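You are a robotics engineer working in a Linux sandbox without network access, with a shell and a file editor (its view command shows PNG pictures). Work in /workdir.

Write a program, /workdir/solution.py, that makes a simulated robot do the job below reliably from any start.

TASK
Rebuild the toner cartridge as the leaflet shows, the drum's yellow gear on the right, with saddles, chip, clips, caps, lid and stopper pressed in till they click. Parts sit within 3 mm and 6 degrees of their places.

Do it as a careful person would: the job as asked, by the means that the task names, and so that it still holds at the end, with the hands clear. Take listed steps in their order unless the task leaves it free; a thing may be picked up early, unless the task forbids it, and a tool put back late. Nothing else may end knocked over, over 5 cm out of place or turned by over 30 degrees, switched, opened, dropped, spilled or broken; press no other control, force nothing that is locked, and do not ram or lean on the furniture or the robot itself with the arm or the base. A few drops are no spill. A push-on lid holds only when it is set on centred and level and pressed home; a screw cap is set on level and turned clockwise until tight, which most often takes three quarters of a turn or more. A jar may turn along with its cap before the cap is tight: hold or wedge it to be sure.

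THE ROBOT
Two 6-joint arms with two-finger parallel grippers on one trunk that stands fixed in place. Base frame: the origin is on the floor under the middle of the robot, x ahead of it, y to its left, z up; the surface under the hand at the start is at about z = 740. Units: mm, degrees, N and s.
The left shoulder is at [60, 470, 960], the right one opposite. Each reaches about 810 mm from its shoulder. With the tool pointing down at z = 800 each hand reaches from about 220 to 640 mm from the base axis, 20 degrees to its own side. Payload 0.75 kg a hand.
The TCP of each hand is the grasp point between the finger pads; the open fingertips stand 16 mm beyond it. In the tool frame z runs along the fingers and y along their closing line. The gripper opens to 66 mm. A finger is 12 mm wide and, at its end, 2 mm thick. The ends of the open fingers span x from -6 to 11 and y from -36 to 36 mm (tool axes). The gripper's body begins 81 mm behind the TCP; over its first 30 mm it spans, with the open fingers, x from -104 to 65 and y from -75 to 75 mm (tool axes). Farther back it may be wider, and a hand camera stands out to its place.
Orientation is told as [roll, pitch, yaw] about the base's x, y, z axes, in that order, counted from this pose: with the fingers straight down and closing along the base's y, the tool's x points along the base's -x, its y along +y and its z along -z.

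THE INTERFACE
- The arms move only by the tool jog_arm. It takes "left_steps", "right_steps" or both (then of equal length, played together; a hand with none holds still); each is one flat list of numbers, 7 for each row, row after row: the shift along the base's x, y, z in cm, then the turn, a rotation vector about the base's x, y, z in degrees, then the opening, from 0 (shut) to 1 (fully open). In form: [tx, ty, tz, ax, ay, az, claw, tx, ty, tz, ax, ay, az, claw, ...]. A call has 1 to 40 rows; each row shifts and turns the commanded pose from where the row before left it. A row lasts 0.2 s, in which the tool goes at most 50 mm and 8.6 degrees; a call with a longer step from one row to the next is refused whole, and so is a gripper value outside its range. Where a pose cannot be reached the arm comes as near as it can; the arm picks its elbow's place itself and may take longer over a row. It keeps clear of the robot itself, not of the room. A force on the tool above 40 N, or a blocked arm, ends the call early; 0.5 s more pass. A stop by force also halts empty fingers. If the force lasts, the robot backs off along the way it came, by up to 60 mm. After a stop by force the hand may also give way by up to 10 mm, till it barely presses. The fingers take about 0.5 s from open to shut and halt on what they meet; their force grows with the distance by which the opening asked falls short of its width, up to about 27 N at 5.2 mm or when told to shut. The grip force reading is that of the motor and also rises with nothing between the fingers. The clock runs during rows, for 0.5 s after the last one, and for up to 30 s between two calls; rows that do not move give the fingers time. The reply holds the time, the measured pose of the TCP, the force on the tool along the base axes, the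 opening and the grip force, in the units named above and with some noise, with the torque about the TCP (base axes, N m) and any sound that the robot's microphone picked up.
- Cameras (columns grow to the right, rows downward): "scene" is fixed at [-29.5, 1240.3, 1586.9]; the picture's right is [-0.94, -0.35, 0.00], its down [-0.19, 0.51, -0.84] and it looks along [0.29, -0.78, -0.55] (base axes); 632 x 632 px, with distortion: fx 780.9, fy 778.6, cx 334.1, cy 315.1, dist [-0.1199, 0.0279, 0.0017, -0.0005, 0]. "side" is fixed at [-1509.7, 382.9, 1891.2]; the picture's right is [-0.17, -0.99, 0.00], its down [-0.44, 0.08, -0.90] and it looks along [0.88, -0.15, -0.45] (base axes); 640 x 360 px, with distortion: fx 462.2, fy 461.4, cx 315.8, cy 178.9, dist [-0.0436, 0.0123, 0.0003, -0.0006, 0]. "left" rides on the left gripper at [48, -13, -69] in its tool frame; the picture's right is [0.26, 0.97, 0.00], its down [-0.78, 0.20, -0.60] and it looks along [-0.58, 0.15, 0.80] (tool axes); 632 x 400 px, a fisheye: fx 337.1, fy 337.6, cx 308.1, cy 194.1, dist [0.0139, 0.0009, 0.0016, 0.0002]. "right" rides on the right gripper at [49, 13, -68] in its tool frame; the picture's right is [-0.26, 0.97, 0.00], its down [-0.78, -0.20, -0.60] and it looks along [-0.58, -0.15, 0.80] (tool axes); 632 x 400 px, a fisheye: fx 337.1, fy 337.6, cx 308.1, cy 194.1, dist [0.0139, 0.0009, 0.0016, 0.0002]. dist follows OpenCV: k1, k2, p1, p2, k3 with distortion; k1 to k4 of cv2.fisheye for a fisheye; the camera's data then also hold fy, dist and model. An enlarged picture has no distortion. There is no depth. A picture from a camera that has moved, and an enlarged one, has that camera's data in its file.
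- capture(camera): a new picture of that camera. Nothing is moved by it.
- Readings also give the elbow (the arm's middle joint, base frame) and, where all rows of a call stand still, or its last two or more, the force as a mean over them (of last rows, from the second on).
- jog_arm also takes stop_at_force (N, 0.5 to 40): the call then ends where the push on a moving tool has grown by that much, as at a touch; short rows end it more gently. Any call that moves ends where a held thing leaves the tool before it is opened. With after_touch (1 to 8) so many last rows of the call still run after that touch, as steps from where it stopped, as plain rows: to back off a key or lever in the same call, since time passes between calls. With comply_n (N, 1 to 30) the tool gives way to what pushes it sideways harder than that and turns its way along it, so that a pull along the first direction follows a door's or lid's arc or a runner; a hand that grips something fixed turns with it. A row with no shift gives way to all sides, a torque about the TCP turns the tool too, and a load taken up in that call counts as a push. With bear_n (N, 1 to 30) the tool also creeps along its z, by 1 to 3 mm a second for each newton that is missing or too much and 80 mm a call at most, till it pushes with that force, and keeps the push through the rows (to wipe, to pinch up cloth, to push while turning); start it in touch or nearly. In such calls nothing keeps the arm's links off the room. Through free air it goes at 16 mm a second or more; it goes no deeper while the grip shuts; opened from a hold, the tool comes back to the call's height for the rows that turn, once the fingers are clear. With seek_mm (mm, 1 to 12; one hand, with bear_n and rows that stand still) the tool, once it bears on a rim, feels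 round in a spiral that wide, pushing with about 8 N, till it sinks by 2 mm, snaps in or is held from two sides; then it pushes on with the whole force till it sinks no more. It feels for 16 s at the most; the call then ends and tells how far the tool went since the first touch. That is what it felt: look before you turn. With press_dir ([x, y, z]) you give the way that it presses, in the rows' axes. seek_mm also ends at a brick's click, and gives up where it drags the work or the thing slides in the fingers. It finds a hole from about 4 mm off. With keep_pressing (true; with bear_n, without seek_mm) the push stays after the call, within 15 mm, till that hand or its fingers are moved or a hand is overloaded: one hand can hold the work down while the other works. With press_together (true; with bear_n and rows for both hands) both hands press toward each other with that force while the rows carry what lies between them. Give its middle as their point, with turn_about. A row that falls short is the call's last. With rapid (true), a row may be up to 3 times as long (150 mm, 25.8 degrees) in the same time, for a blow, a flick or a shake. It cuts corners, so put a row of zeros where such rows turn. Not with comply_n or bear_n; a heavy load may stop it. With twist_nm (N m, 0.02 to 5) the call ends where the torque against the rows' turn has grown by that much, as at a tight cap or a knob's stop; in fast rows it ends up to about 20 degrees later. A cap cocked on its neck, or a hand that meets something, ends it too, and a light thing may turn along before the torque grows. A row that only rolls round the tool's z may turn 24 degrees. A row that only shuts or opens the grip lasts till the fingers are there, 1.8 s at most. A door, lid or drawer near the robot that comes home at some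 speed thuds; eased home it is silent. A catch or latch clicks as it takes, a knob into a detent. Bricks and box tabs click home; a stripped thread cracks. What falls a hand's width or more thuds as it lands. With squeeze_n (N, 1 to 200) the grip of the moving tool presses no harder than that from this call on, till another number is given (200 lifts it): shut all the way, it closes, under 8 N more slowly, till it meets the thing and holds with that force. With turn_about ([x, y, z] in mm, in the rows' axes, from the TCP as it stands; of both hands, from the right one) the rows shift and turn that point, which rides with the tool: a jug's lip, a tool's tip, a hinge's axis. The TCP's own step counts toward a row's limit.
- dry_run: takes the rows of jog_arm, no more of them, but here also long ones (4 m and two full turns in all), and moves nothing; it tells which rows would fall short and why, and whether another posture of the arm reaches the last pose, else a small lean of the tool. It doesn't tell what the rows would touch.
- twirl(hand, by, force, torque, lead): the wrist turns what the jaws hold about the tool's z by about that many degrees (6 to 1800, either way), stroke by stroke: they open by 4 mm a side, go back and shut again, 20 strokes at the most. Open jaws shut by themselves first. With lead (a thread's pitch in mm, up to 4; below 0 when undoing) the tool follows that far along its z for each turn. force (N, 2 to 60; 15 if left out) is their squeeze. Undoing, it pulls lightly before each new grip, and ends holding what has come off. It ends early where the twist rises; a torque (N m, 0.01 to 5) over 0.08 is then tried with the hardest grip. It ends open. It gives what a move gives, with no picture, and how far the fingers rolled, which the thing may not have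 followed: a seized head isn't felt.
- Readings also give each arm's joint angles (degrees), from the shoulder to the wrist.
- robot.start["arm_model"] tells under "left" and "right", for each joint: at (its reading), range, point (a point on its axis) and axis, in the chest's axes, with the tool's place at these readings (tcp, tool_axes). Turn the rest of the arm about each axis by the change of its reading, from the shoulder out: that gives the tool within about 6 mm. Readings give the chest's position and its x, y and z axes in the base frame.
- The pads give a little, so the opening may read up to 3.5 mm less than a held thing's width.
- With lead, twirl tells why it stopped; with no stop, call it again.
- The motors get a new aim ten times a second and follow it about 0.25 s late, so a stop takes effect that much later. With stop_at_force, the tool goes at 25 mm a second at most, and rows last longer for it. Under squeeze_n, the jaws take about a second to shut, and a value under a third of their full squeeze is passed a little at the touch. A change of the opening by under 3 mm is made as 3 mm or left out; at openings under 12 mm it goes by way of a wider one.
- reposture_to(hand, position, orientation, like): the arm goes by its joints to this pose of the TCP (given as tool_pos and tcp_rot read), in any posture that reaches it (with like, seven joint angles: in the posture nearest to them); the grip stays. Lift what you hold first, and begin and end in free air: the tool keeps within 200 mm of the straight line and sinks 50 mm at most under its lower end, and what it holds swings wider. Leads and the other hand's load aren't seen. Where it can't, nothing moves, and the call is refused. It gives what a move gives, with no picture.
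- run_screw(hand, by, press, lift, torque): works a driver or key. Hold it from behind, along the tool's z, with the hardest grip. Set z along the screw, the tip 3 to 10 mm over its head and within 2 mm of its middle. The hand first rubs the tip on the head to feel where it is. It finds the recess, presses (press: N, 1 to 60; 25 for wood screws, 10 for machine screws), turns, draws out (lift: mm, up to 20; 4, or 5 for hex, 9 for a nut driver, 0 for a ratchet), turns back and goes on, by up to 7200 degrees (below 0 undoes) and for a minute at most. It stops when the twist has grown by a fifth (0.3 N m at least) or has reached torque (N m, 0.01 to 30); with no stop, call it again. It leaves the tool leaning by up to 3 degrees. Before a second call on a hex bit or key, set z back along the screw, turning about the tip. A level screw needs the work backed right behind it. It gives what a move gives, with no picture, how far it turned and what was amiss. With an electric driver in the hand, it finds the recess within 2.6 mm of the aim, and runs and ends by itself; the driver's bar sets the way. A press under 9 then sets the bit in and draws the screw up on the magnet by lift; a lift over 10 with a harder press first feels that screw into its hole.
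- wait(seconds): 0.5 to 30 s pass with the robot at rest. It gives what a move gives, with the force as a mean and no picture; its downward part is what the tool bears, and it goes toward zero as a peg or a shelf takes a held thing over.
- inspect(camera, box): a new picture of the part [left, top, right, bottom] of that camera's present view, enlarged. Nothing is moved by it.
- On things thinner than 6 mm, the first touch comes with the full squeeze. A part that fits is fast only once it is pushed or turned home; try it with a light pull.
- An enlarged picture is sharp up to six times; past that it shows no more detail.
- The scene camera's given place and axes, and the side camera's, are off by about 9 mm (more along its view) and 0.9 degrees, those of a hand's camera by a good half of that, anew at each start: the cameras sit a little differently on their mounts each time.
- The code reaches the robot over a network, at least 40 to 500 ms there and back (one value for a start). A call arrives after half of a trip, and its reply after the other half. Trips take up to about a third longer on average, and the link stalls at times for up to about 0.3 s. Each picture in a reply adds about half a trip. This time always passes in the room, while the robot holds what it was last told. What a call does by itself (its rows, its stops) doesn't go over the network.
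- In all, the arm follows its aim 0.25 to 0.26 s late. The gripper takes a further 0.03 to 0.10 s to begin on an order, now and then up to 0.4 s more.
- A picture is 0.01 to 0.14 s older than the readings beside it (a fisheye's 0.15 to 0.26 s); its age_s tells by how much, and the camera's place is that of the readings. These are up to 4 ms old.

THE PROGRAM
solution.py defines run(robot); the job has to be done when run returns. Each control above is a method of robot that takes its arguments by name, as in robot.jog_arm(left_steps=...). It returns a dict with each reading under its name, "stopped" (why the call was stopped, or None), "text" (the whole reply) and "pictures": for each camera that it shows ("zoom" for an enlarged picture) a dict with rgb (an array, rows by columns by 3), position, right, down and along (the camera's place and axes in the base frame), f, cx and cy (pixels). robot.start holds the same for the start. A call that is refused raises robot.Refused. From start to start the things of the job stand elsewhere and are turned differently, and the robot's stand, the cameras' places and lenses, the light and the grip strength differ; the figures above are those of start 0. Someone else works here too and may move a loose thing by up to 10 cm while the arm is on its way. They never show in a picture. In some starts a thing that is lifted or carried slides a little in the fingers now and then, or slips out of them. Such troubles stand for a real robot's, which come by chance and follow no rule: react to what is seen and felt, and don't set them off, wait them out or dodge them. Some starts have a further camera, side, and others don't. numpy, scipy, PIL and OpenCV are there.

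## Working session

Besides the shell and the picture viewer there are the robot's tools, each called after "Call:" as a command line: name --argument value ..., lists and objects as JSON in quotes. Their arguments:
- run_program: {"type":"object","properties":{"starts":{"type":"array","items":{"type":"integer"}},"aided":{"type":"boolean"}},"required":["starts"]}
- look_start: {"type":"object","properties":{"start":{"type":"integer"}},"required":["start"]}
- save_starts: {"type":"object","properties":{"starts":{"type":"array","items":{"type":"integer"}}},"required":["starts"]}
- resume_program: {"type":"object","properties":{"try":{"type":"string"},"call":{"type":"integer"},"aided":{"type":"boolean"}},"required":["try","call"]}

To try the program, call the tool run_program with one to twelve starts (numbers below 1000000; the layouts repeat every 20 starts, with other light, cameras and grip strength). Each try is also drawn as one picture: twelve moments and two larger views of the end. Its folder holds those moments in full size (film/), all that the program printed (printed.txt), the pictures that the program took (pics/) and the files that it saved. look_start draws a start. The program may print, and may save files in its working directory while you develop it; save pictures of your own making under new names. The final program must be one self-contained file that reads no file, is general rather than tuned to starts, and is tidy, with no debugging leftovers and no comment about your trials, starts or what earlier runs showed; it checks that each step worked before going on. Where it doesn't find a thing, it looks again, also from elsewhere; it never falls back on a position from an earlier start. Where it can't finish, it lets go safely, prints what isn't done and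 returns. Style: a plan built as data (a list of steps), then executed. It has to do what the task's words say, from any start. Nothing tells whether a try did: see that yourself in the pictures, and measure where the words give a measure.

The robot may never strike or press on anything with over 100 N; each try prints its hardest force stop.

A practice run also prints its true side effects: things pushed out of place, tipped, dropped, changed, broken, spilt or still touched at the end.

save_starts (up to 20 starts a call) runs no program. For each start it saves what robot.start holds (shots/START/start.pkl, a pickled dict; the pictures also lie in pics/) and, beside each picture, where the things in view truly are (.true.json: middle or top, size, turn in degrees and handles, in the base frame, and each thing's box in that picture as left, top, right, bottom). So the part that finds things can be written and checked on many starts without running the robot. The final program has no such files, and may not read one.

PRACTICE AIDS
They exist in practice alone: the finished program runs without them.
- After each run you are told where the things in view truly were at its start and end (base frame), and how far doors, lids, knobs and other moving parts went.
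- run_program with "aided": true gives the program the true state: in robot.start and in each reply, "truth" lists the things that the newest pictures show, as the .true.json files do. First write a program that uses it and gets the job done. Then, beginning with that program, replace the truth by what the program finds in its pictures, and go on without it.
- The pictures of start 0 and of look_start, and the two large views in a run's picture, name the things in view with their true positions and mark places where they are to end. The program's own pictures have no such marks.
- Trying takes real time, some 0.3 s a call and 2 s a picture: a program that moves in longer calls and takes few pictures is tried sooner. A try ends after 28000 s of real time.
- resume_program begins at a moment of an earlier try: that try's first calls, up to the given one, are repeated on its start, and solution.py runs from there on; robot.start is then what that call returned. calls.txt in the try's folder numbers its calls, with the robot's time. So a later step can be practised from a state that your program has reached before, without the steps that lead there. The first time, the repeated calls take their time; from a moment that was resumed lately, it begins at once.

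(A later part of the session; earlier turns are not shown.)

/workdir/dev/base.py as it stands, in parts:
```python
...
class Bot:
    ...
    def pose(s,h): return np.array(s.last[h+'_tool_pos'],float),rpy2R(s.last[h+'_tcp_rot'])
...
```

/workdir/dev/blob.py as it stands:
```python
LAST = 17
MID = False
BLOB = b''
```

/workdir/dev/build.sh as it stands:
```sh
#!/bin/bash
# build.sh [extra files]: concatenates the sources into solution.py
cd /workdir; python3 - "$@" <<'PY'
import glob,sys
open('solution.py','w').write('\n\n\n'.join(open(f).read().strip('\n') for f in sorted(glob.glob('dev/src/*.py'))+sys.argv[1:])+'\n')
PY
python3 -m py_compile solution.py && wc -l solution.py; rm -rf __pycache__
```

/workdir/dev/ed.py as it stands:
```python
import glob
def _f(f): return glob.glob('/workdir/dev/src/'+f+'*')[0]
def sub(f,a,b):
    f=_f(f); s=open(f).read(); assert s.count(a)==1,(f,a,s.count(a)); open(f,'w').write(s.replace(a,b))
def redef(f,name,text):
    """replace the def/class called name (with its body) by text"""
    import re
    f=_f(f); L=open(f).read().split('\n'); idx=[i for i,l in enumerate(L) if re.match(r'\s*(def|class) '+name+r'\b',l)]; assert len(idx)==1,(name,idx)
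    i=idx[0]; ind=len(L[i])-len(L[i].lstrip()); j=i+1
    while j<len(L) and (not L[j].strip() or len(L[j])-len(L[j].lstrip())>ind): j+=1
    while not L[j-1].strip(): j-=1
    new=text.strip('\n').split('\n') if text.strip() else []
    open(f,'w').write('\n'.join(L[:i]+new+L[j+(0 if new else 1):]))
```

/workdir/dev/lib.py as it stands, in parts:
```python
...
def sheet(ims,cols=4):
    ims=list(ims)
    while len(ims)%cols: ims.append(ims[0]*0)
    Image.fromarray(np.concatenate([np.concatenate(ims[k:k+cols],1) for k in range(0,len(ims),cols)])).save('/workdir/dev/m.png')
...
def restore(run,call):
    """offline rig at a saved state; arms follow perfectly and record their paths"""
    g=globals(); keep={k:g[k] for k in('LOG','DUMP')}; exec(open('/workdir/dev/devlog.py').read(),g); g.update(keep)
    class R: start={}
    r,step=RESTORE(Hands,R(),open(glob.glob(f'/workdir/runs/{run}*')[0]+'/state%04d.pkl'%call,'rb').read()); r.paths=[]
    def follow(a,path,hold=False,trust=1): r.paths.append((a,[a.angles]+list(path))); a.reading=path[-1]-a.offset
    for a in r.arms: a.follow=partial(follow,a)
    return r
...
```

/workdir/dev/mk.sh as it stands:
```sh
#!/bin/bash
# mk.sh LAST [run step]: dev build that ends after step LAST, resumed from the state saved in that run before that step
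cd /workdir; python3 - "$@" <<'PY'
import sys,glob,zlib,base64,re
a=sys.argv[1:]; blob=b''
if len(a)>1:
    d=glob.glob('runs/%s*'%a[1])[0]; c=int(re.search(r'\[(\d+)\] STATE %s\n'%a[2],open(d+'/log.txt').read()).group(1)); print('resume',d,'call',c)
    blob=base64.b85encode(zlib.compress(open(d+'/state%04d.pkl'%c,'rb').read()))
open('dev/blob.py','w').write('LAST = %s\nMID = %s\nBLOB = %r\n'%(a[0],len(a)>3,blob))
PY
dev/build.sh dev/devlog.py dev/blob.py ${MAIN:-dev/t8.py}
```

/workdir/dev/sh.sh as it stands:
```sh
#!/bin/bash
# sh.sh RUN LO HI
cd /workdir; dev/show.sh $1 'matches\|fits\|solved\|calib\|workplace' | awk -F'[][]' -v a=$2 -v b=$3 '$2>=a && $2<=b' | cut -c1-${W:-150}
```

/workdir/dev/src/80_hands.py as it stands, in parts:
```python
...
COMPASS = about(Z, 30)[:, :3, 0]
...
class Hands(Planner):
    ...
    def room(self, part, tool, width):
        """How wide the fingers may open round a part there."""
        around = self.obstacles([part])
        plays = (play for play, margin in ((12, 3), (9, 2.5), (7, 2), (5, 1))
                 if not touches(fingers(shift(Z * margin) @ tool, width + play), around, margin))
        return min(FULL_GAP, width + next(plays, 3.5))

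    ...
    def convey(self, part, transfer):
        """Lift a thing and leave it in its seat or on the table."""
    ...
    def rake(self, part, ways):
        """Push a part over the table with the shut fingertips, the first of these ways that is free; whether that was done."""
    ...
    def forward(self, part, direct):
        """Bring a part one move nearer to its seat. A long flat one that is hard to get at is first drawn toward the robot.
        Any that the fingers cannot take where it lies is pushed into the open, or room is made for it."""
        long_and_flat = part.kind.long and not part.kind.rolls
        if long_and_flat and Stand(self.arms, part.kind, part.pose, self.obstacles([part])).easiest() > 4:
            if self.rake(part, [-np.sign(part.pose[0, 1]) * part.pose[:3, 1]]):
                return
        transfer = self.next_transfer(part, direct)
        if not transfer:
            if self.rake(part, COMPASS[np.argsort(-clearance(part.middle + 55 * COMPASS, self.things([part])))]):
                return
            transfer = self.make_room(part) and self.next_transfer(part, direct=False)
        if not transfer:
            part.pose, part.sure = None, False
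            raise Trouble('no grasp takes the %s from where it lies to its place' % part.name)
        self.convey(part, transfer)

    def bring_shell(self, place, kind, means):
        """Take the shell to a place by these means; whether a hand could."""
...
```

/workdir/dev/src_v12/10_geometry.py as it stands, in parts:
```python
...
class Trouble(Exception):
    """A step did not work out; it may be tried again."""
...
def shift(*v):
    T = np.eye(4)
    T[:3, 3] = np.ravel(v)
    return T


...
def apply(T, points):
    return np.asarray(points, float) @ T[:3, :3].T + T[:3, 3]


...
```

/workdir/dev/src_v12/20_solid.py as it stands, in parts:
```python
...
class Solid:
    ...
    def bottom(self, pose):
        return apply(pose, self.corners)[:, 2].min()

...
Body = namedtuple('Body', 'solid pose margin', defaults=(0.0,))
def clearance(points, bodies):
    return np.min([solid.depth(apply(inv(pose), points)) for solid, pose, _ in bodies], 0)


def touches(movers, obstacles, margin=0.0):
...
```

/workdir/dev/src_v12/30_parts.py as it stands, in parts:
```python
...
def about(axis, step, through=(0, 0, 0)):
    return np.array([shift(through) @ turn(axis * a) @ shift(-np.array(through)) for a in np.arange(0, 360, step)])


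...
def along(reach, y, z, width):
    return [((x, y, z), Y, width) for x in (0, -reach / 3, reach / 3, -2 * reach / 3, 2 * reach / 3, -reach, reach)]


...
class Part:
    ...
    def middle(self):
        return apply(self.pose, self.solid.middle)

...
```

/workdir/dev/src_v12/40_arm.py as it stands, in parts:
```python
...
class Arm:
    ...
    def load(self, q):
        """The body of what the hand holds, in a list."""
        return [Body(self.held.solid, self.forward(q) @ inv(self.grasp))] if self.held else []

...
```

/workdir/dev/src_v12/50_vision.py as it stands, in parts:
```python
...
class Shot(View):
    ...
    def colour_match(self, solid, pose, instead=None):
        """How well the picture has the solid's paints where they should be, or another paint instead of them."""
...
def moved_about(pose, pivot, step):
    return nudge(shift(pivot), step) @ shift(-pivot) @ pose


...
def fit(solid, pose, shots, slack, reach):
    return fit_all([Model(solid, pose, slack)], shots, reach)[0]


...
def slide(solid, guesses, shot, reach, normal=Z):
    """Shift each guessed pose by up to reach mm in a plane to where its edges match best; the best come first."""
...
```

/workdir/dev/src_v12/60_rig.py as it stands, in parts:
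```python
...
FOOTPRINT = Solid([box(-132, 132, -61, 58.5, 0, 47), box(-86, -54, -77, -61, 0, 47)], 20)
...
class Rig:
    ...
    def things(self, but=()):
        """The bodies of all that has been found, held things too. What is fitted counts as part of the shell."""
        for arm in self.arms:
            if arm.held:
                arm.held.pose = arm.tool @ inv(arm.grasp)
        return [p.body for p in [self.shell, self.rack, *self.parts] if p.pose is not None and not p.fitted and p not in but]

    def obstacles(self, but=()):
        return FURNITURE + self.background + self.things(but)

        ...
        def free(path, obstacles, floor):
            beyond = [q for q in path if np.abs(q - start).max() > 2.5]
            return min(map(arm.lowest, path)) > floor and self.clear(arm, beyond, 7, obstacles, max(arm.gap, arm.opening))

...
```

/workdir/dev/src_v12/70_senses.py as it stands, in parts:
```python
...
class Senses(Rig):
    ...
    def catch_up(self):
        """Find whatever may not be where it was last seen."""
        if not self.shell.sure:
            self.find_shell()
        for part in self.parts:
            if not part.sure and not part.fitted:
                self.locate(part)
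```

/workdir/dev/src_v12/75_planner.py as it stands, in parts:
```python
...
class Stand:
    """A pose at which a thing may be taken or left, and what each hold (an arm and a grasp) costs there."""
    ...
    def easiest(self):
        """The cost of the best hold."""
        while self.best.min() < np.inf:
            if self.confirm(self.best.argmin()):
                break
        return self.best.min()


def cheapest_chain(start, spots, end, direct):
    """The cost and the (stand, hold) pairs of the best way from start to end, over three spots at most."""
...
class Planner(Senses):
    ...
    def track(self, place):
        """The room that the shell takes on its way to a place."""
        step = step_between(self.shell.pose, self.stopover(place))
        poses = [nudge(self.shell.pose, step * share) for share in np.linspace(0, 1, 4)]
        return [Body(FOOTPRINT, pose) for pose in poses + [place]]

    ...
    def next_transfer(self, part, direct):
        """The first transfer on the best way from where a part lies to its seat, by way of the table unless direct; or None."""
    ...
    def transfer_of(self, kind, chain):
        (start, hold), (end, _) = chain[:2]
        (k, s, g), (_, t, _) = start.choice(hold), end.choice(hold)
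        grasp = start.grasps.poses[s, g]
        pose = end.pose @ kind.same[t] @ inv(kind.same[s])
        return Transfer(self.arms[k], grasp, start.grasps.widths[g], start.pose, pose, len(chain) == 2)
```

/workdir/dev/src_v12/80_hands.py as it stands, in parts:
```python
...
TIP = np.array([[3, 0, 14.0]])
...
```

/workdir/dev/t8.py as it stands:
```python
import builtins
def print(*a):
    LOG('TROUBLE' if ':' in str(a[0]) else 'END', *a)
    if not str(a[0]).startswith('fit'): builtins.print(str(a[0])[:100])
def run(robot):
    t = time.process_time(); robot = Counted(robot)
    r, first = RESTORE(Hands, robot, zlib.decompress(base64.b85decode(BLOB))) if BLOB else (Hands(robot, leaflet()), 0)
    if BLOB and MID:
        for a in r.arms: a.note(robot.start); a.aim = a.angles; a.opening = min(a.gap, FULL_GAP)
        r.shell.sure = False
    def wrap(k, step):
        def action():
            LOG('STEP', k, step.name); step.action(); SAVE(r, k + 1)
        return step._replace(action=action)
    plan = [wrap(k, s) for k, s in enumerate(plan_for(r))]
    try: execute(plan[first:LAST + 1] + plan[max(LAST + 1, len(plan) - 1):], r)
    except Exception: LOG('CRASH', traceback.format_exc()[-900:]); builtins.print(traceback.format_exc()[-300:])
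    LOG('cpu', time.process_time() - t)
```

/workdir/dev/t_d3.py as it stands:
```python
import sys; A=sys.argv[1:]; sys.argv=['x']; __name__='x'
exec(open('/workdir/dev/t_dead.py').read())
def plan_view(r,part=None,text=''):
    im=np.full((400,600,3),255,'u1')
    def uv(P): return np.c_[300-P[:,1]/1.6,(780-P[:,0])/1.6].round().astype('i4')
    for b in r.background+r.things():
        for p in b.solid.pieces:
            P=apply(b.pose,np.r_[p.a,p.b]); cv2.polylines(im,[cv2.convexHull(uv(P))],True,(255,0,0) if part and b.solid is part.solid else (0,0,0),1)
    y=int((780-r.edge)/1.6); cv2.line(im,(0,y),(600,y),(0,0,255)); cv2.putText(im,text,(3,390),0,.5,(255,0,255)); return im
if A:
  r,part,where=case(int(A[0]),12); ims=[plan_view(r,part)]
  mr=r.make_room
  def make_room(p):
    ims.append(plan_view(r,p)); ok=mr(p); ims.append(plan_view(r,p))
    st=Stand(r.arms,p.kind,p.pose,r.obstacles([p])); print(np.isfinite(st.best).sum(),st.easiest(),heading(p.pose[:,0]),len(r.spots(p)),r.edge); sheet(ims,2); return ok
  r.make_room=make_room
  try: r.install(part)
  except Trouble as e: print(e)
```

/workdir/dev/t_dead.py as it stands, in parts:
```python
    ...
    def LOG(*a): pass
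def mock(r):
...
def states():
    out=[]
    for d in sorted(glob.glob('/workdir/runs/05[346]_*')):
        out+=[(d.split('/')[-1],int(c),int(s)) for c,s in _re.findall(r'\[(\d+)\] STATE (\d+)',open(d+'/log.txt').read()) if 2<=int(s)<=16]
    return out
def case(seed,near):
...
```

View /workdir/dev/m.png

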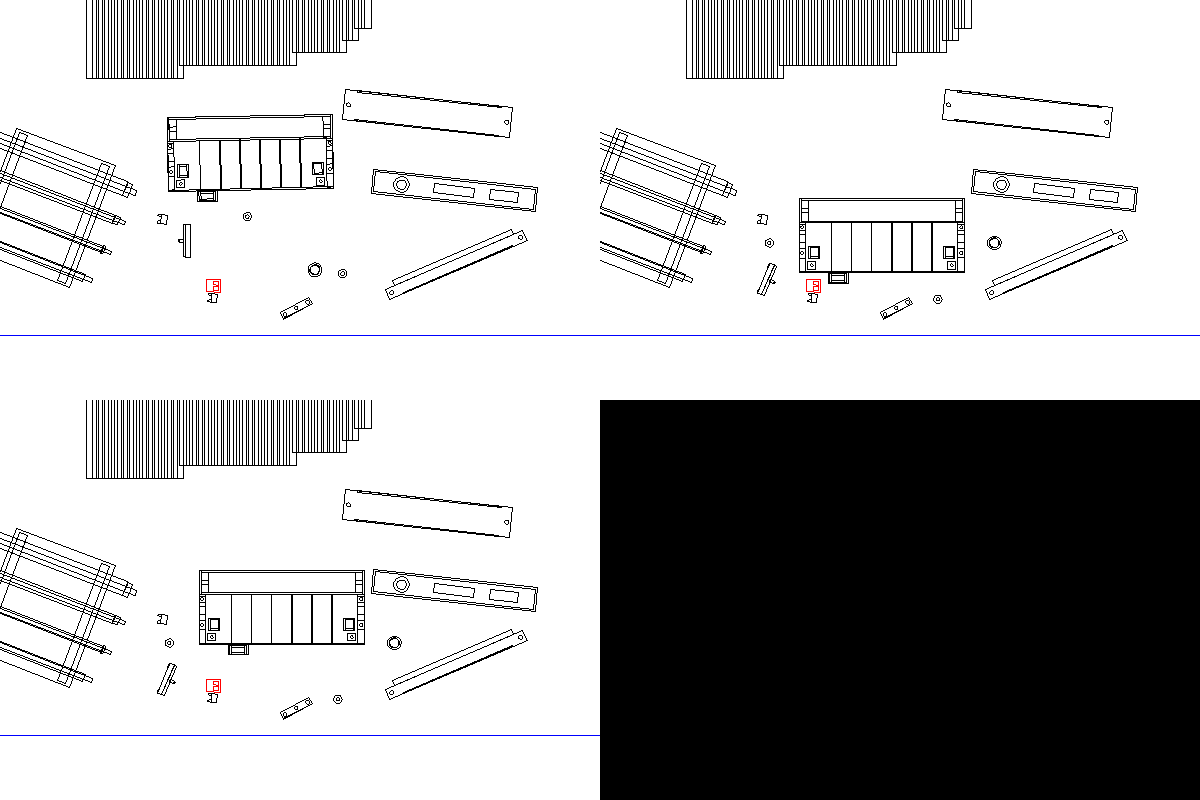

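```bash
cd /workdir; python3 - <<'PY'
exec(open('/workdir/dev/ed.py').read())
redef('80','make_room','''
    def slide_away(self, part):
        """Slide the shell away from a part, if it has a free way."""
        shell, others = self.shell, self.things([self.shell])
        places = [shift(way * length) @ shell.pose for way in COMPASS for length in (45, 25)]
        places.sort(key=lambda place: -clearance(part.middle[None], [Body(FOOTPRINT, place)])[0])
        for place in places[:10]:
            if not touches(others, self.track(place)[1:], 1) and self.free(shell, place, self.background, 15):
                if self.bring_shell(place, shell.kind, self.drag):
                    return

    def make_room(self, part):
        """Move what lies close to a part away, the nearest first, till a hand can take it. Returns that transfer, or None."""
        near = [other for other in [self.shell, *self.parts]
                if other is not part and not other.fitted and touches([part.body], [other.body], 30)]
        for other in sorted(near, key=lambda other: clearance(part.middle[None], [other.body])[0]):
            if other is self.shell:
                self.slide_away(part)
            elif transfer := self.next_transfer(other, direct=False):
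                self.convey(other, transfer)
            self.catch_up()
            if transfer := self.next_transfer(part, direct=False):
                return transfer
''')
sub('80',"transfer = self.make_room(part) and self.next_transfer(part, direct=False)","transfer = self.make_room(part)")
PY
export OMP_NUM_THREADS=1 OPENBLAS_NUM_THREADS=1; (timeout 570 python3 dev/t_dead.py 2000 300 8 > dev/o0.txt 2>&1 &) ; (python3 dev/t_dead.py 1004,9,23 - 12; timeout 400 python3 dev/t_dead.py 3000 300 8 )> dev/o1.txt 2>&1; head -3 dev/o1.txt | cut -c1-260;  cat dev/o0.txt dev/o1.txt | wc -l; grep -h 'DEAD\|Error\|False' dev/o0.txt dev/o1.txt | cut -c1-220
```

```text
Still running in the background as job /tmp/bash_jobs.1000/8eb7e893f9b0 (pid 22635).
```

```bash
cd /workdir; cat /tmp/bash_jobs.1000/8eb7e893f9b0/stdout; ps aux | grep t_dead | head; head -3 dev/o1.txt | cut -c1-260; cat dev/o0.txt dev/o1.txt | wc -l; grep -h 'DEAD\|Error\|False' dev/o0.txt dev/o1.txt | cut -c1-220; export OMP_NUM_THREADS=1; python3 - <<'PY'
import json
for s in range(20):
    T=json.load(open(f'/workdir/shots/{s}/pics/000_scene.true.json'))['things']
    g=lambda n:[t for t in T if t['name']==n]
    f=lambda t:'%d,%d,%d'%(t['centre'][0],t['centre'][1],t['yaw'])
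    sm=[t for t in T if any(k in t['name'] for k in('saddle','clip','cap','chip','stopper'))]
    print(s,*[n.split()[-1][:3]+' '+f(g(n)[0]) for n in('cartridge shell','toner auger','imaging drum','drum wiper','hopper lid','drum cover') if g(n)],'| x',min(int(t['centre'][0]) for t in sm),max(int(t['centre'][0]) for t in sm),'y',min(int(t['centre'][1]) for t in sm),max(int(t['centre'][1]) for t in sm))
PY
```

```text
agent    22640  0.0  0.0   7696  3288 ?        S    06:15   0:00 timeout 400 python3 dev/t_dead.py 3000 300 8
agent    22841  0.0  0.0   4320  2652 ?        S    06:29   0:00 grep t_dead
1004 ('056_start139', 149, 2) chip [323. 139. 744.] 666s ['put stopper', 'put cap', 'put clip', 'put clip', 'drag', 'rake chip False', 'drag', 'drag', 'rake chip False', 'drag', 'drag', 'rake chip False', 'drag', 'drag', 'rake chip False', 'drag'] ['no grasp t
9 ('054_start127', 405, 4) blue saddle [370. 180. 746.] 30s ['rake blue saddle False', 'drag', 'put blue saddle', 'insert blue saddle'] []
23 ('053_start113', 146, 2) chip [430. -19. 744.] 54s ['rake chip False', 'drag', 'put chip', 'put blue saddle', 'put developer roller', 'put auger', 'put cap', 'put clip', 'put cover', 'drag', 'insert chip'] []
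66
2003 ('056_start141', 293, 3) white saddle [332. -14. 746.] 51s ['rake white saddle False', 'put blue saddle', 'drag', 'put white saddle', 'drag', 'insert white saddle'] []
2005 ('053_start143', 941, 16) cover [ 746. -380.  745.] 3s ['rake cover False', 'rake cover False', 'rake cover False', 'rake cover False', 'rake cover False', 'rake cover False', 'rake cover False', 'rake cover False']
2013 ('054_start129', 730, 13) cap [327. -70. 746.] 181s ['rake cap False', 'rake cap False', 'rake cap False', 'rake cap False'] ['no grasp takes the cap from where it lies to ', 'no grasp takes the cap from where it li
2029 ('053_start143', 305, 3) white saddle [349.   6. 746.] 26s ['rake white saddle False', 'drag', 'put white saddle', 'drag', 'put white saddle', 'insert white saddle'] []
1004 ('056_start139', 149, 2) chip [323. 139. 744.] 666s ['put stopper', 'put cap', 'put clip', 'put clip', 'drag', 'rake chip False', 'drag', 'drag', 'rake chip False', 'drag', 'drag', 'rake chip False', 'drag', 'drag',
9 ('054_start127', 405, 4) blue saddle [370. 180. 746.] 30s ['rake blue saddle False', 'drag', 'put blue saddle', 'insert blue saddle'] []
23 ('053_start113', 146, 2) chip [430. -19. 744.] 54s ['rake chip False', 'drag', 'put chip', 'put blue saddle', 'put developer roller', 'put auger', 'put cap', 'put clip', 'put cover', 'drag', 'insert chip'] []
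0 she 531,76,-92 aug 375,385,-108 dru 577,350,63 wip 333,-227,117 lid 494,-241,-86 cov 602,-261,91 | x 271 407 y -43 179
1 she 498,-10,-89 aug 438,299,-82 dru 541,313,-82 wip 330,-389,-79 lid 410,-310,-90 cov 593,-388,-127 | x 215 398 y -149 136
2 she 539,-137,-107 aug 489,174,-83 dru 635,256,-58 wip 327,-387,87 lid 446,-470,-83 cov 659,-421,28 | x 311 401 y -360 6
3 she 531,5,-87 aug 510,309,-70 dru 608,344,-70 wip 404,-422,106 lid 510,-310,-90 cov 693,-427,119 | x 314 442 y -266 136
4 she 548,-11,-90 aug 494,274,-69 dru 591,311,-69 wip 421,-317,-96 lid 497,-297,84 cov 704,-394,-138 | x 344 445 y -185 110
5 she 464,-24,-84 aug 423,261,-86 dru 527,267,-86 wip 334,-360,-90 lid 390,-378,-93 cov 542,-319,-111 | x 271 411 y -185 96
6 she 520,-105,-86 aug 403,240,-119 dru 494,189,-119 wip 340,-514,-58 lid 487,-394,-89 cov 589,-422,85 | x 274 410 y -291 16
7 she 494,40,-90 aug 429,348,-76 dru 646,413,-76 wip 629,-275,-101 lid 417,-246,83 cov 513,-287,-95 | x 268 386 y -164 144
8 she 553,-36,-101 aug 494,255,-76 dru 595,281,-76 wip 357,-391,-116 lid 460,-360,-90 cov 650,-392,-32 | x 299 423 y -228 160
9 she 554,-23,-85 aug 474,262,-80 dru 577,281,-80 wip 363,-390,101 lid 450,-309,-90 cov 563,-356,-74 | x 285 431 y -326 65
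10 she 511,46,73 aug 490,392,-109 dru 589,359,-109 wip 272,136,-88 lid 465,-265,-91 cov 663,-308,167 | x 299 497 y -138 223
11 she 543,38,-91 aug 389,363,-80 dru 608,417,-71 wip 310,-354,84 lid 486,-262,-88 cov 612,-276,-70 | x 286 441 y -144 165
12 she 520,-69,-80 aug 378,296,-109 dru 547,282,-99 wip 380,-413,-79 lid 458,-372,-90 cov 581,-451,-116 | x 310 431 y -223 126
13 she 501,-24,-91 aug 505,281,-85 dru 609,290,-85 wip 380,-372,78 lid 463,-343,-90 cov 618,-240,-88 | x 283 427 y -196 135
14 she 559,19,-70 aug 543,325,-74 dru 643,353,-74 wip 425,-326,-88 lid 508,-358,76 cov 629,-349,-97 | x 333 421 y -290 148
15 she 532,32,-78 aug 450,348,-88 dru 554,351,-88 wip 401,-197,88 lid 460,-260,-90 cov 614,-369,91 | x 289 395 y -211 150
16 she 452,20,-91 aug 360,292,-71 dru 459,326,-71 wip 341,-397,29 lid 574,-284,87 cov 503,-320,-90 | x 258 423 y -242 114
17 she 498,72,-90 aug 477,394,-97 dru 581,382,-97 wip 371,-252,-91 lid 454,-240,79 cov 636,-259,-98 | x 280 407 y -79 171
18 she 578,-10,97 aug 461,303,-69 dru 585,409,92 wip 421,-351,-106 lid 505,-317,-89 cov 626,-325,-97 | x 324 469 y -189 134
19 she 530,81,-89 aug 423,423,-111 dru 521,386,-111 wip 362,-248,-66 lid 477,-247,84 cov 601,-204,-96 | x 289 436 y -67 222
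```

```bash
cd /workdir; pkill -f t_dead; python3 - <<'PY'
exec(open('/workdir/dev/ed.py').read())
redef('80','slide_away','''
    def budge(self, part, direct=False):
        """Carry a part on its way, or else push it into the open; whether either could be done."""
        if transfer := self.next_transfer(part, direct):
            self.convey(part, transfer)
            return True
        return self.rake(part, COMPASS[np.argsort(-clearance(part.middle + 55 * COMPASS, self.things([part])))])

    def slide_away(self, part):
        """Slide the shell away from a part; whether it had a free way."""
        shell, others = self.shell, self.things([self.shell])
        places = [shift(way * length) @ shell.pose for way in COMPASS for length in (45, 25)]
        places.sort(key=lambda place: -clearance(part.middle[None], [Body(FOOTPRINT, place)])[0])
        return any(not touches(others, self.track(place)[1:], 1) and self.free(shell, place, self.background, 15)
                   and self.bring_shell(place, shell.kind, self.drag) for place in places[:10])
''')
redef('80','make_room','')
redef('80','forward','''
    def forward(self, part, direct):
        """Bring a part one move nearer to its seat. A long flat one that is hard to get at is first drawn toward the robot.
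        From one that is hemmed in, its neighbours are moved away, the nearest first."""
        long_and_flat = part.kind.long and not part.kind.rolls
        if long_and_flat and Stand(self.arms, part.kind, part.pose, self.obstacles([part])).easiest() > 4:
            if self.rake(part, [-np.sign(part.pose[0, 1]) * part.pose[:3, 1]]):
                return
        if self.budge(part, direct):
            return
        near = [other for other in [self.shell, *self.parts]
                if other is not part and not other.fitted and touches([part.body], [other.body], 30)]
        for other in sorted(near, key=lambda other: clearance(part.middle[None], [other.body])[0]):
            if self.slide_away(part) if other is self.shell else self.budge(other):
                self.catch_up()
                if self.budge(part):
                    return
        part.pose, part.sure = None, False
        raise Trouble('no grasp takes the %s from where it lies to its place' % part.name)
''')
PY
sed -n '/def budge/,/def bring_shell/p' dev/src/80_hands.py | head -50
cat > dev/t_d2.py <<'EOF'
import sys; B=sys.argv[1:]; sys.argv=['x']
exec(open('/workdir/dev/t_d3.py').read())
ims=[]
for seed in map(int,B[1:]):
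    r,part,where=case(seed,float(B[0])); ims.append(plan_view(r,part,'%d %s'%(seed,part.name)))
sheet(ims,2)
EOF
export OMP_NUM_THREADS=1 OPENBLAS_NUM_THREADS=1; (timeout 300 python3 dev/t_dead.py 1004 - 12 > dev/o0.txt 2>&1 &) ; python3 dev/t_d2.py 8 2013 2029; V=1 timeout 120 python3 dev/t_dead.py 2013 - 8 | grep -v '^  \|backgr' | cut -c1-200; cat dev/o0.txt | cut -c1-300
```

```text
    def budge(self, part, direct=False):
        """Carry a part on its way, or else push it into the open; whether either could be done."""
        if transfer := self.next_transfer(part, direct):
            self.convey(part, transfer)
            return True
        return self.rake(part, COMPASS[np.argsort(-clearance(part.middle + 55 * COMPASS, self.things([part])))])

    def slide_away(self, part):
        """Slide the shell away from a part; whether it had a free way."""
        shell, others = self.shell, self.things([self.shell])
        places = [shift(way * length) @ shell.pose for way in COMPASS for length in (45, 25)]
        places.sort(key=lambda place: -clearance(part.middle[None], [Body(FOOTPRINT, place)])[0])
        return any(not touches(others, self.track(place)[1:], 1) and self.free(shell, place, self.background, 15)
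                   and self.bring_shell(place, shell.kind, self.drag) for place in places[:10])

    def forward(self, part, direct):
        """Bring a part one move nearer to its seat. A long flat one that is hard to get at is first drawn toward the robot.
        From one that is hemmed in, its neighbours are moved away, the nearest first."""
        long_and_flat = part.kind.long and not part.kind.rolls
        if long_and_flat and Stand(self.arms, part.kind, part.pose, self.obstacles([part])).easiest() > 4:
            if self.rake(part, [-np.sign(part.pose[0, 1]) * part.pose[:3, 1]]):
                return
        if self.budge(part, direct):
            return
        near = [other for other in [self.shell, *self.parts]
                if other is not part and not other.fitted and touches([part.body], [other.body], 30)]
        for other in sorted(near, key=lambda other: clearance(part.middle[None], [other.body])[0]):
            if self.slide_away(part) if other is self.shell else self.budge(other):
                self.catch_up()
                if self.budge(part):
                    return
        part.pose, part.sure = None, False
        raise Trouble('no grasp takes the %s from where it lies to its place' % part.name)

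    def bring_shell(self, place, kind, means):
plan cap inf 
bring shell inf [407.05 -11.28 740.  ] [452.05 -11.28 740.  ]
bring shell inf [407.05 -11.28 740.  ] [446.02 -33.78 740.  ]
bring shell inf [407.05 -11.28 740.  ] [446.02  11.22 740.  ]
bring shell inf [407.05 -11.28 740.  ] [432.05 -11.28 740.  ]
bring shell inf [407.05 -11.28 740.  ] [429.55 -50.25 740.  ]
bring shell inf [407.05 -11.28 740.  ] [429.55  27.69 740.  ]
bring shell inf [407.05 -11.28 740.  ] [428.7  -23.78 740.  ]
bring shell inf [407.05 -11.28 740.  ] [428.7    1.22 740.  ]
bring shell inf [407.05 -11.28 740.  ] [419.55 -32.93 740.  ]
bring shell inf [407.05 -11.28 740.  ] [419.55  10.37 740.  ]
plan cap inf 
bring shell inf [407.05 -11.28 740.  ] [452.05 -11.28 740.  ]
bring shell inf [407.05 -11.28 740.  ] [446.02 -33.78 740.  ]
bring shell inf [407.05 -11.28 740.  ] [446.02  11.22 740.  ]
bring shell inf [407.05 -11.28 740.  ] [432.05 -11.28 740.  ]
bring shell inf [407.05 -11.28 740.  ] [429.55 -50.25 740.  ]
bring shell inf [407.05 -11.28 740.  ] [429.55  27.69 740.  ]
bring shell inf [407.05 -11.28 740.  ] [428.7  -23.78 740.  ]
bring shell inf [407.05 -11.28 740.  ] [428.7    1.22 740.  ]
bring shell inf [407.05 -11.28 740.  ] [419.55 -32.93 740.  ]
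bring shell inf [407.05 -11.28 740.  ] [419.55  10.37 740.  ]
plan cap inf 
bring shell inf [407.05 -11.28 740.  ] [452.05 -11.28 740.  ]
bring shell inf [407.05 -11.28 740.  ] [446.02 -33.78 740.  ]
bring shell inf [407.05 -11.28 740.  ] [446.02  11.22 740.  ]
bring shell inf [407.05 -11.28 740.  ] [432.05 -11.28 740.  ]
bring shell inf [407.05 -11.28 740.  ] [429.55 -50.25 740.  ]
bring shell inf [407.05 -11.28 740.  ] [429.55  27.69 740.  ]
bring shell inf [407.05 -11.28 740.  ] [428.7  -23.78 740.  ]
bring shell inf [407.05 -11.28 740.  ] [428.7    1.22 740.  ]
bring shell inf [407.05 -11.28 740.  ] [419.55 -32.93 740.  ]
bring shell inf [407.05 -11.28 740.  ] [419.55  10.37 740.  ]
plan cap inf 
bring shell inf [407.05 -11.28 740.  ] [452.05 -11.28 740.  ]
bring shell inf [407.05 -11.28 740.  ] [446.02 -33.78 740.  ]
bring shell inf [407.05 -11.28 740.  ] [446.02  11.22 740.  ]
bring shell inf [407.05 -11.28 740.  ] [432.05 -11.28 740.  ]
bring shell inf [407.05 -11.28 740.  ] [429.55 -50.25 740.  ]
bring shell inf [407.05 -11.28 740.  ] [429.55  27.69 740.  ]
bring shell inf [407.05 -11.28 740.  ] [428.7  -23.78 740.  ]
bring shell inf [407.05 -11.28 740.  ] [428.7    1.22 740.  ]
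bring shell inf [407.05 -11.28 740.  ] [419.55 -32.93 740.  ]
bring shell inf [407.05 -11.28 740.  ] [419.55  10.37 740.  ]
2013 ('054_start129', 730, 13) cap [327. -70. 746.] 103s ['rake cap False', 'rake cap False', 'rake cap False', 'rake cap False'] ['no grasp takes the cap from where it lies to ', 'no grasp takes the 
```

View /workdir/dev/m.png

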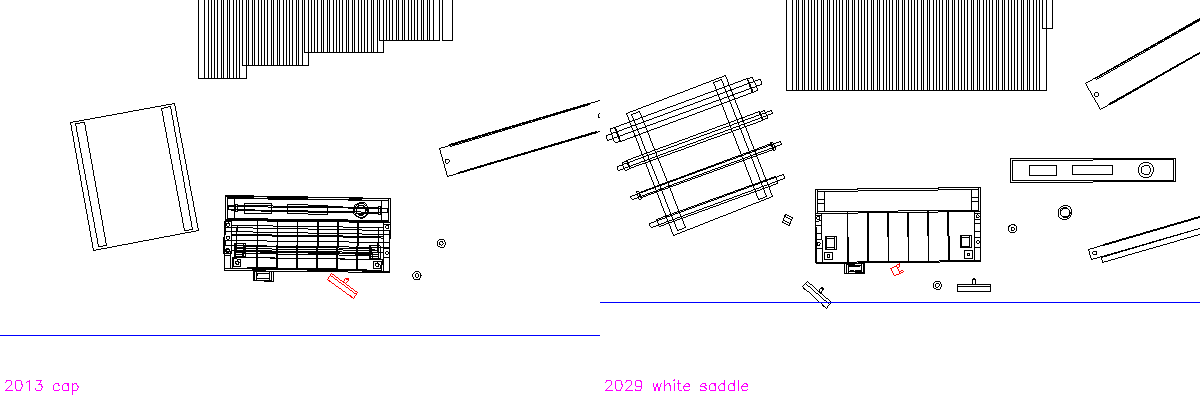

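```bash
cd /workdir; cat dev/o0.txt | cut -c1-300; grep -n "matches(\|likeness(\|leaning(" dev/src/*.py; grep -n -A2 "Kind('shell'" dev/src/30_parts.py; sed -n '/^def likeness/,/^class Senses/p' dev/src/70_senses.py; sed -n '/def room/,/def has_room/p' dev/src/80_hands.py
```

```text
1004 ('056_start139', 149, 2) chip [323. 139. 744.] 122s ['put stopper', 'put cap', 'put clip', 'put clip', 'drag', 'rake chip False', 'rake white saddle True', 'rake chip False', 'drag', 'put chip', 'drag', 'insert chip'] []
dev/src/70_senses.py:17:def likeness(kind, shot, pose, found):
dev/src/70_senses.py:23:def matches(kind, guesses, shot, reach, most, *known):
dev/src/70_senses.py:29:    return [(likeness(kind, shot, pose, found), pose) for pose, found in fits]
dev/src/70_senses.py:32:def leaning(kind, pose, shot):
dev/src/70_senses.py:40:    return max(((likeness(kind, shot, *result), result[0]) for result in fits), key=lambda result: result[0], default=(0, pose))
dev/src/70_senses.py:251:                    for score, pose in matches(kind, guesses, shot, 14, most, *known)]
dev/src/70_senses.py:268:        if 0.3 < score < 0.75 and (tilted := leaning(kind, pose, shot))[0] > 0.9:
dev/src/70_senses.py:282:        score, pose = max(matches(part.kind, guesses, shot, 9, 3, part.pose),
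119:    Kind('shell', [Z], ONCE, along(60, -59.4, 15, 2.7) + along(60, 56.8, 25, 3) + [((x, -6, 33), X, 10) for x in (-127, 127)]),
120-    Kind('rack', [Z], TWICE, []),
121-    *[Kind(name, [X, Z, Y, -Z], TWICE, [((2, 0, 11.5), Y, 14), ((0, 0, 9), Y, 14), ((0, 0, 6), X, 12)], unlike=other)
--
133:HANGING_SHELL = Kind('shell', [Z], ONCE, along(9, 21.1, 28, 2.7))
134-
135-
def likeness(kind, shot, pose, found):
    """How like that kind a fitted thing looks, by the share of its edges that was found and by its colours."""
    unlike = shot.colour_match(kind.solid, pose, kind.unlike) if kind.unlike else 0
    return found + 0.4 * shot.colour_match(kind.solid, pose) - unlike


def matches(kind, guesses, shot, reach, most, *known):
    """Scores and poses of a thing that lies on something, fitted from the best guesses and from any known poses."""
    slack = (5, 5, 1.5, 0.3, 0.3, 3 if kind.long else 8)
    fits = [fit(kind.solid, pose, [shot], slack, 4 if kind.long else 2)
            for pose in [*known, *slide(kind.solid, guesses, shot, reach)[:most]]]
    LOG('      matches', np.array([(found, shot.colour_match(kind.solid, pose)) for pose, found in fits]).ravel())
    return [(likeness(kind, shot, pose, found), pose) for pose, found in fits]


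def leaning(kind, pose, shot):
    """The score and the pose of a thing that lies about so, but with one side up on a neighbour."""
    solid, middle = kind.solid, apply(pose, kind.solid.middle)
    axes = np.array([pose[:3, 0], -pose[:3, 0]]) if kind.long else about(Z, 60)[:, :3, 0]
    guesses = [moved_about(pose, middle, np.r_[0, 0, 0, axis * angle]) for axis in axes for angle in (0, 16, 32)]
    guesses = [shift(Z * (solid.bottom(pose) - solid.bottom(guess))) @ guess for guess in guesses]
    fits = [fit(solid, guess, [shot], (5, 5, 4, 10, 10, 8), 4 if kind.long else 2)
            for guess in slide(solid, guesses, shot, 8)[:4]]
    return max(((likeness(kind, shot, *result), result[0]) for result in fits), key=lambda result: result[0], default=(0, pose))


class Senses(Rig):
    def room(self, part, tool, width):
        """How wide the fingers may open round a part there."""
        around = self.obstacles([part])
        plays = (play for play, margin in ((12, 3), (9, 2.5), (7, 2), (5, 1))
                 if not touches(fingers(shift(Z * margin) @ tool, width + play), around, margin))
        return min(FULL_GAP, width + next(plays, 3.5))

    def has_room(self, arm, tool):
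```

```bash
cd /workdir; python3 - <<'PY'
exec(open('/workdir/dev/ed.py').read())
redef('70','likeness','''
def likeness(part, shot, pose, found):
    """How like that part a fitted thing looks, by the share of its edges that was found and by its colours."""
    unlike = shot.colour_match(part.solid, pose, part.kind.unlike) if part.kind.unlike else 0
    return found + 0.4 * shot.colour_match(part.solid, pose) - unlike
''')
redef('70','matches','''
def matches(part, guesses, shot, reach, most, *known):
    """Scores and poses of a thing that lies on something, fitted from the best guesses and from any known poses."""
    solid, long = part.solid, part.kind.long
    fits = [fit(solid, pose, [shot], (5, 5, 1.5, 0.3, 0.3, 3 if long else 8), 4 if long else 2)
            for pose in [*known, *slide(solid, guesses, shot, reach)[:most]]]
    LOG('      matches', np.array([(found, shot.colour_match(solid, pose)) for pose, found in fits]).ravel())
    return [(likeness(part, shot, pose, found), pose) for pose, found in fits]
''')
redef('70','leaning','''
def leaning(part, pose, shot):
    """The score and the pose of a thing that lies about so, but with one side up on a neighbour."""
    solid, long, middle = part.solid, part.kind.long, apply(pose, part.solid.middle)
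    axes = np.array([pose[:3, 0], -pose[:3, 0]]) if long else about(Z, 60)[:, :3, 0]
    guesses = [moved_about(pose, middle, np.r_[0, 0, 0, axis * angle]) for axis in axes for angle in (0, 16, 32)]
    guesses = [shift(Z * (solid.bottom(pose) - solid.bottom(guess))) @ guess for guess in guesses]
    fits = [fit(solid, guess, [shot], (5, 5, 4, 10, 10, 8), 4 if long else 2) for guess in slide(solid, guesses, shot, 8)[:4]]
    return max(((likeness(part, shot, *result), result[0]) for result in fits), key=lambda result: result[0], default=(0, pose))
''')
sub('70','matches(kind, guesses, shot, 14','matches(part, guesses, shot, 14')
sub('70','leaning(kind, pose, shot))','leaning(part, pose, shot))')
sub('70','matches(part.kind, guesses','matches(part, guesses')
sub('30',"""along(60, -59.4, 15, 2.7) + along(60, 56.8, 25, 3) + [((x, -6, 33), X, 10) for x in (-127, 127)]),""",
"""along(60, -59.4, 15, 2.7) + along(60, 56.8, 25, 3) + along(60, 39.2, 30, 38.2)
         + [((x, -6, 33), X, 10) for x in (-127, 127)]),""")
sub('80',"""        around = self.obstacles([part])
        plays""","""        around = self.obstacles([] if part is self.shell else [part])
        plays""")
PY
export OMP_NUM_THREADS=1 OPENBLAS_NUM_THREADS=1; V=1 timeout 200 python3 dev/t_dead.py 2013 - 8 | grep -v '^     \|backgr' | cut -c1-200
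cat > dev/t_d4.py <<'EOF'
import sys; sys.argv=['x']; __name__='x'
exec(open('/workdir/dev/t_dead.py').read())
for run,call,step in [s for s in states() if s[0] in('056_start141',)]:
    r=restore(run,call); mock(r); sh=r.shell; place=shift(X*45)@sh.pose; around=r.obstacles([sh])
    a,b=(Stand(r.arms,sh.kind,p,around+[Body(sh.solid,p)]) for p in (sh.pose,place)); c,ch=cheapest_chain(a,[],b,True)
    t=ch and r.transfer_of(sh.kind,ch); print(step,c,t and (t.arm.hand,t.width,apply(t.grasp,TIP)[0],r.room(sh,sh.pose@t.grasp,t.width)))
EOF
python3 dev/t_d4.py
```

```text
plan cap inf 
bring shell 1.06 [407.05 -11.28 740.  ] [452.05 -11.28 740.  ]
  take shell right 45.2 [0. 0. 0. 0. 0. 0.]
    approach 1 0.0
    close in 0.0 [-0. -0.  0.]
    gripped 38.2 38.2 [-0. -0.  0.  0. -0.  0.]
plan cap 5.1 R(318,-63,up0)0°w52=0.1 R(305,-99,up0)0°w52=0.1 R(305,-99,up0)38°w52=1.1 R(396,-138,up2)52°w52=2.4
  take cap right 64 [0. 0. 0. 0. 0. 0.]
    approach 1 0.0
    close in 0.0 [ 0. -0.  0.]
    gripped 52 52 [ 0. -0.  0.  0.  0.  0.]
    approach 1 0.0
    close in 0.0 [-0. -0.  0.]
bring shell 1.06 [452.05 -11.28 740.  ] [405.   0. 740.]
  take shell right 45.2 [0. 0. 0. 0. 0. 0.]
    approach 1 0.0
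    close in 0.0 [ 0. -0.  0.]
    gripped 38.2 38.2 [ 0. -0.  0. -0.  0.  0.]
plan cap 3.35 R(305,-99,up0)38°w52=1.0 R(396,-127,up2)52°w52=2.4
  take cap right 64 [0. 0. 0. 0. 0. 0.]
    approach 1 0.0
    close in -0.0 [ 0. -0.  0.]
    gripped 52 52 [ 0. -0.  0.  0. -0. -0.]
2013 ('054_start129', 730, 13) cap [327. -70. 746.] 21s ['rake cap False', 'drag', 'put cap', 'drag', 'insert cap'] []
2 0.8235022 ('right', 2.7, array([ 17.7 , -59.4 ,   9.46]), 14.7)
3 0.0386695 ('left', 2.7, array([  0.78, -59.4 ,   9.05]), 14.7)
4 0.03860632 ('left', 2.7, array([  0.78, -59.4 ,   9.05]), 14.7)
5 0.038148783 ('left', 2.7, array([  0.78, -59.4 ,   9.05]), 14.7)
6 0.038614504 ('left', 2.7, array([  0.78, -59.4 ,   9.05]), 14.7)
7 0.03862612 ('left', 2.7, array([  0.78, -59.4 ,   9.05]), 14.7)
8 0.038636025 ('left', 2.7, array([  0.78, -59.4 ,   9.05]), 14.7)
9 0.038651884 ('left', 2.7, array([  0.78, -59.4 ,   9.05]), 14.7)
10 0.038467657 ('right', 2.7, array([ -0.78, -59.4 ,   9.05]), 14.7)
11 1.1251917 ('right', 38.2, array([19.04, 39.2 , 27.69]), 45.2)
12 1.1150379 ('right', 38.2, array([19.04, 39.2 , 27.69]), 45.2)
13 1.1164714 ('right', 38.2, array([19.04, 39.2 , 27.69]), 45.2)
14 1.1139635 ('right', 38.2, array([19.04, 39.2 , 27.69]), 45.2)
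15 1.1170139 ('right', 38.2, array([19.04, 39.2 , 27.69]), 45.2)
16 1.1031468 ('right', 38.2, array([19.04, 39.2 , 27.69]), 45.2)
```

```bash
cd /workdir; sed 's/^    def wrap(k, step):/    r.shell.sure = False; r.catch_up(); p = Part("clip"); p.pose = r.shell.pose @ shift(30, -75, 0); LOG("SLID", r.slide_away(p))\n    def wrap(k, step):/' dev/t8.py > dev/t_slide.py; grep -a STATE runs/056_start141/log.txt | tr '\n' ' '; MAIN=dev/t_slide.py dev/mk.sh 17 056_start141 13
```

```text
[74] STATE 1 [147] STATE 2 [293] STATE 3 [332] STATE 4 [405] STATE 5 [454] STATE 6 [501] STATE 7 [548] STATE 8 [593] STATE 9 [640] STATE 10 [690] STATE 11 [725] STATE 12 [782] STATE 13 [835] STATE 14 [874] STATE 15 [908] STATE 16 [952] STATE 17 [956] STATE 18 resume runs/056_start141 call 782
2233 solution.py
```

Call:
resume_program --try "056_start141" --call 782 --aided false

```text
start 141: the program ran to its end; ended at 3309 s after 207 calls; force stops 0; side effects: none; picture: runs/058_start141/film.png
truly, at the start (base frame, mm): cartridge shell middle [498.0, -10.0, 763.0], turned -89.0 degrees; charge roller middle [386.0, 292.0, 762.0], turned -82.0 degrees; toner auger middle [438.0, 299.0, 763.0], turned -82.0 degrees; developer roller middle [490.0, 306.0, 763.0], turned -82.0 degrees; imaging drum middle [541.0, 313.0, 768.0], turned -82.0 degrees; drum wiper middle [330.0, -389.0, 746.0], turned -79.0 degrees; drum cover middle [593.0, -388.0, 745.0], turned -127.0 degrees; white roller saddle middle [337.0, 136.0, 746.0], turned 143.0 degrees; wiper clip middle [398.0, -5.0, 746.0], turned -85.0 degrees; bearing cap middle [215.0, 45.0, 746.0], turned 151.0 degrees; blue roller saddle middle [305.0, -8.0, 746.0], turned 21.0 degrees; wiper clip middle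 [233.0, -78.0, 746.0], turned 23.0 degrees; bearing cap middle [319.0, -149.0, 746.0], turned -71.0 degrees; counter chip middle [359.0, 77.0, 744.0], turned 129.0 degrees; hopper lid middle [410.0, -310.0, 750.0], turned -90.0 degrees; hopper stopper middle [387.0, -133.0, 750.0], turned 106.0 degrees
truly, at the end (base frame, mm): cartridge shell middle [397.0, 0.0, 763.0], turned -89.0 degrees; charge roller middle [379.0, 0.0, 756.0], turned 90.0 degrees; toner auger middle [446.0, 0.0, 756.0], turned 91.0 degrees; developer roller middle [410.0, 0.0, 767.0], turned 91.0 degrees; imaging drum middle [390.0, 0.0, 772.0], turned -89.0 degrees; drum wiper middle [363.0, 0.0, 776.0], turned -89.0 degrees; drum cover middle [399.0, 0.0, 790.0], turned -89.0 degrees; white roller saddle middle [378.0, 108.0, 751.0], turned -90.0 degrees; wiper clip middle [360.0, -112.0, 779.0], turned -165.0 degrees; bearing cap middle [400.0, -127.0, 790.0], turned -90.0 degrees; blue roller saddle middle [380.0, -108.0, 751.0], turned 91.0 degrees; wiper clip middle [358.0, 112.0, 779.0], turned -13.0 degrees; bearing cap middle [397.0, 128.0, 790.0], turned -89.0 degrees; counter chip middle [337.0, 69.0, 755.0], turned -89.0 degrees; hopper lid middle [446.0, 1.0, 777.0], turned -89.0 degrees; hopper stopper middle [447.0, -84.0, 781.0], turned 15.0 degrees
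The cartridge is rebuilt.
```

```bash
cd /workdir; W=150 dev/sh.sh 058 780 835; grep -a 'TROUBLE\|SAID' runs/058*/log.txt; dev/mk.sh 17
```

```text
[784] find shell 0.59 [0.49 -0.3 0.46 0.1 0.48 0.01]
[784] bring shell 1.12 [405.93 0.27 740. ] [450.93 0.27 740. ]
[787] last look shell 0.99 [-0.73 0.67 0.53 0.04 -0.02 -0.02]
[787] take shell right 45.2 [-0.75 0.63 0.52 0.04 -0.02 -0.02]
[790] approach 3 0.66
[791] close in 0.46 [1.49 -0.95 0.11]
[792] gripped 37.6 38.2 [1.08 -0.55 0.14 0.11 0.08 -0.16]
[799] find shell 0.68 [0.26 -0.64 -0.27 0.05 0.39 0.59]
[799] SLID True
[799] STEP 13 fit the cap
[799] bring shell 0.96 [441.74 6.01 740. ] [405. 0. 740.]
[804] last look shell 1.01 [0.39 1.31 0.38 0.06 -0.03 -0.29]
[804] take shell left 45.2 [0.41 1.06 0.41 0.06 -0.03 -0.29]
[806] approach 2 0.56
[807] close in -0.11 [0.89 0.18 -0.19]
[808] gripped 37.6 38.2 [1.31 -0.73 -0.18 0.13 0.04 -0.34]
[815] find shell 0.65 [-0.78 -0.03 0.79 0.15 0.28 0.34]
[815] plan cap 6.2 R(227,39,up0)23°w52=0.5 R(306,-144,up0)23°w52=0.7 R(306,-144,up0)38°w52=1.2 R(406,-123,up2)52°w52=2.3
[820] last look cap 1.1 [-0.61 3.55 0.68 0.01 0.08 0.51]
[820] take cap right 64 [-0.61 3.51 0.69 0.01 0.08 0.51]
[821] approach 1 0.45
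[823] close in -0.82 [0.67 0.38 -1.06]
[824] gripped 51.3 52 [0.14 3.4 -1.14 0.6 -0.36 0.06]
[826] in hand cap 0.75 [-2.01 -0.05 -0.53 0.21 -2.22 0.12] 51.3 True
[829] in hand cap 0.77 [-0.11 -0.05 0.16 0.52 -0.35 0.17] 51.3 True
[830] approach 1 2.24
[833] close in 2.33 [1.94 1.31 2.33]
[865]     SAID ['heard: snap']
[899]     SAID ['heard: snap']
[935]     SAID ['heard: snap']
2232 solution.py
```

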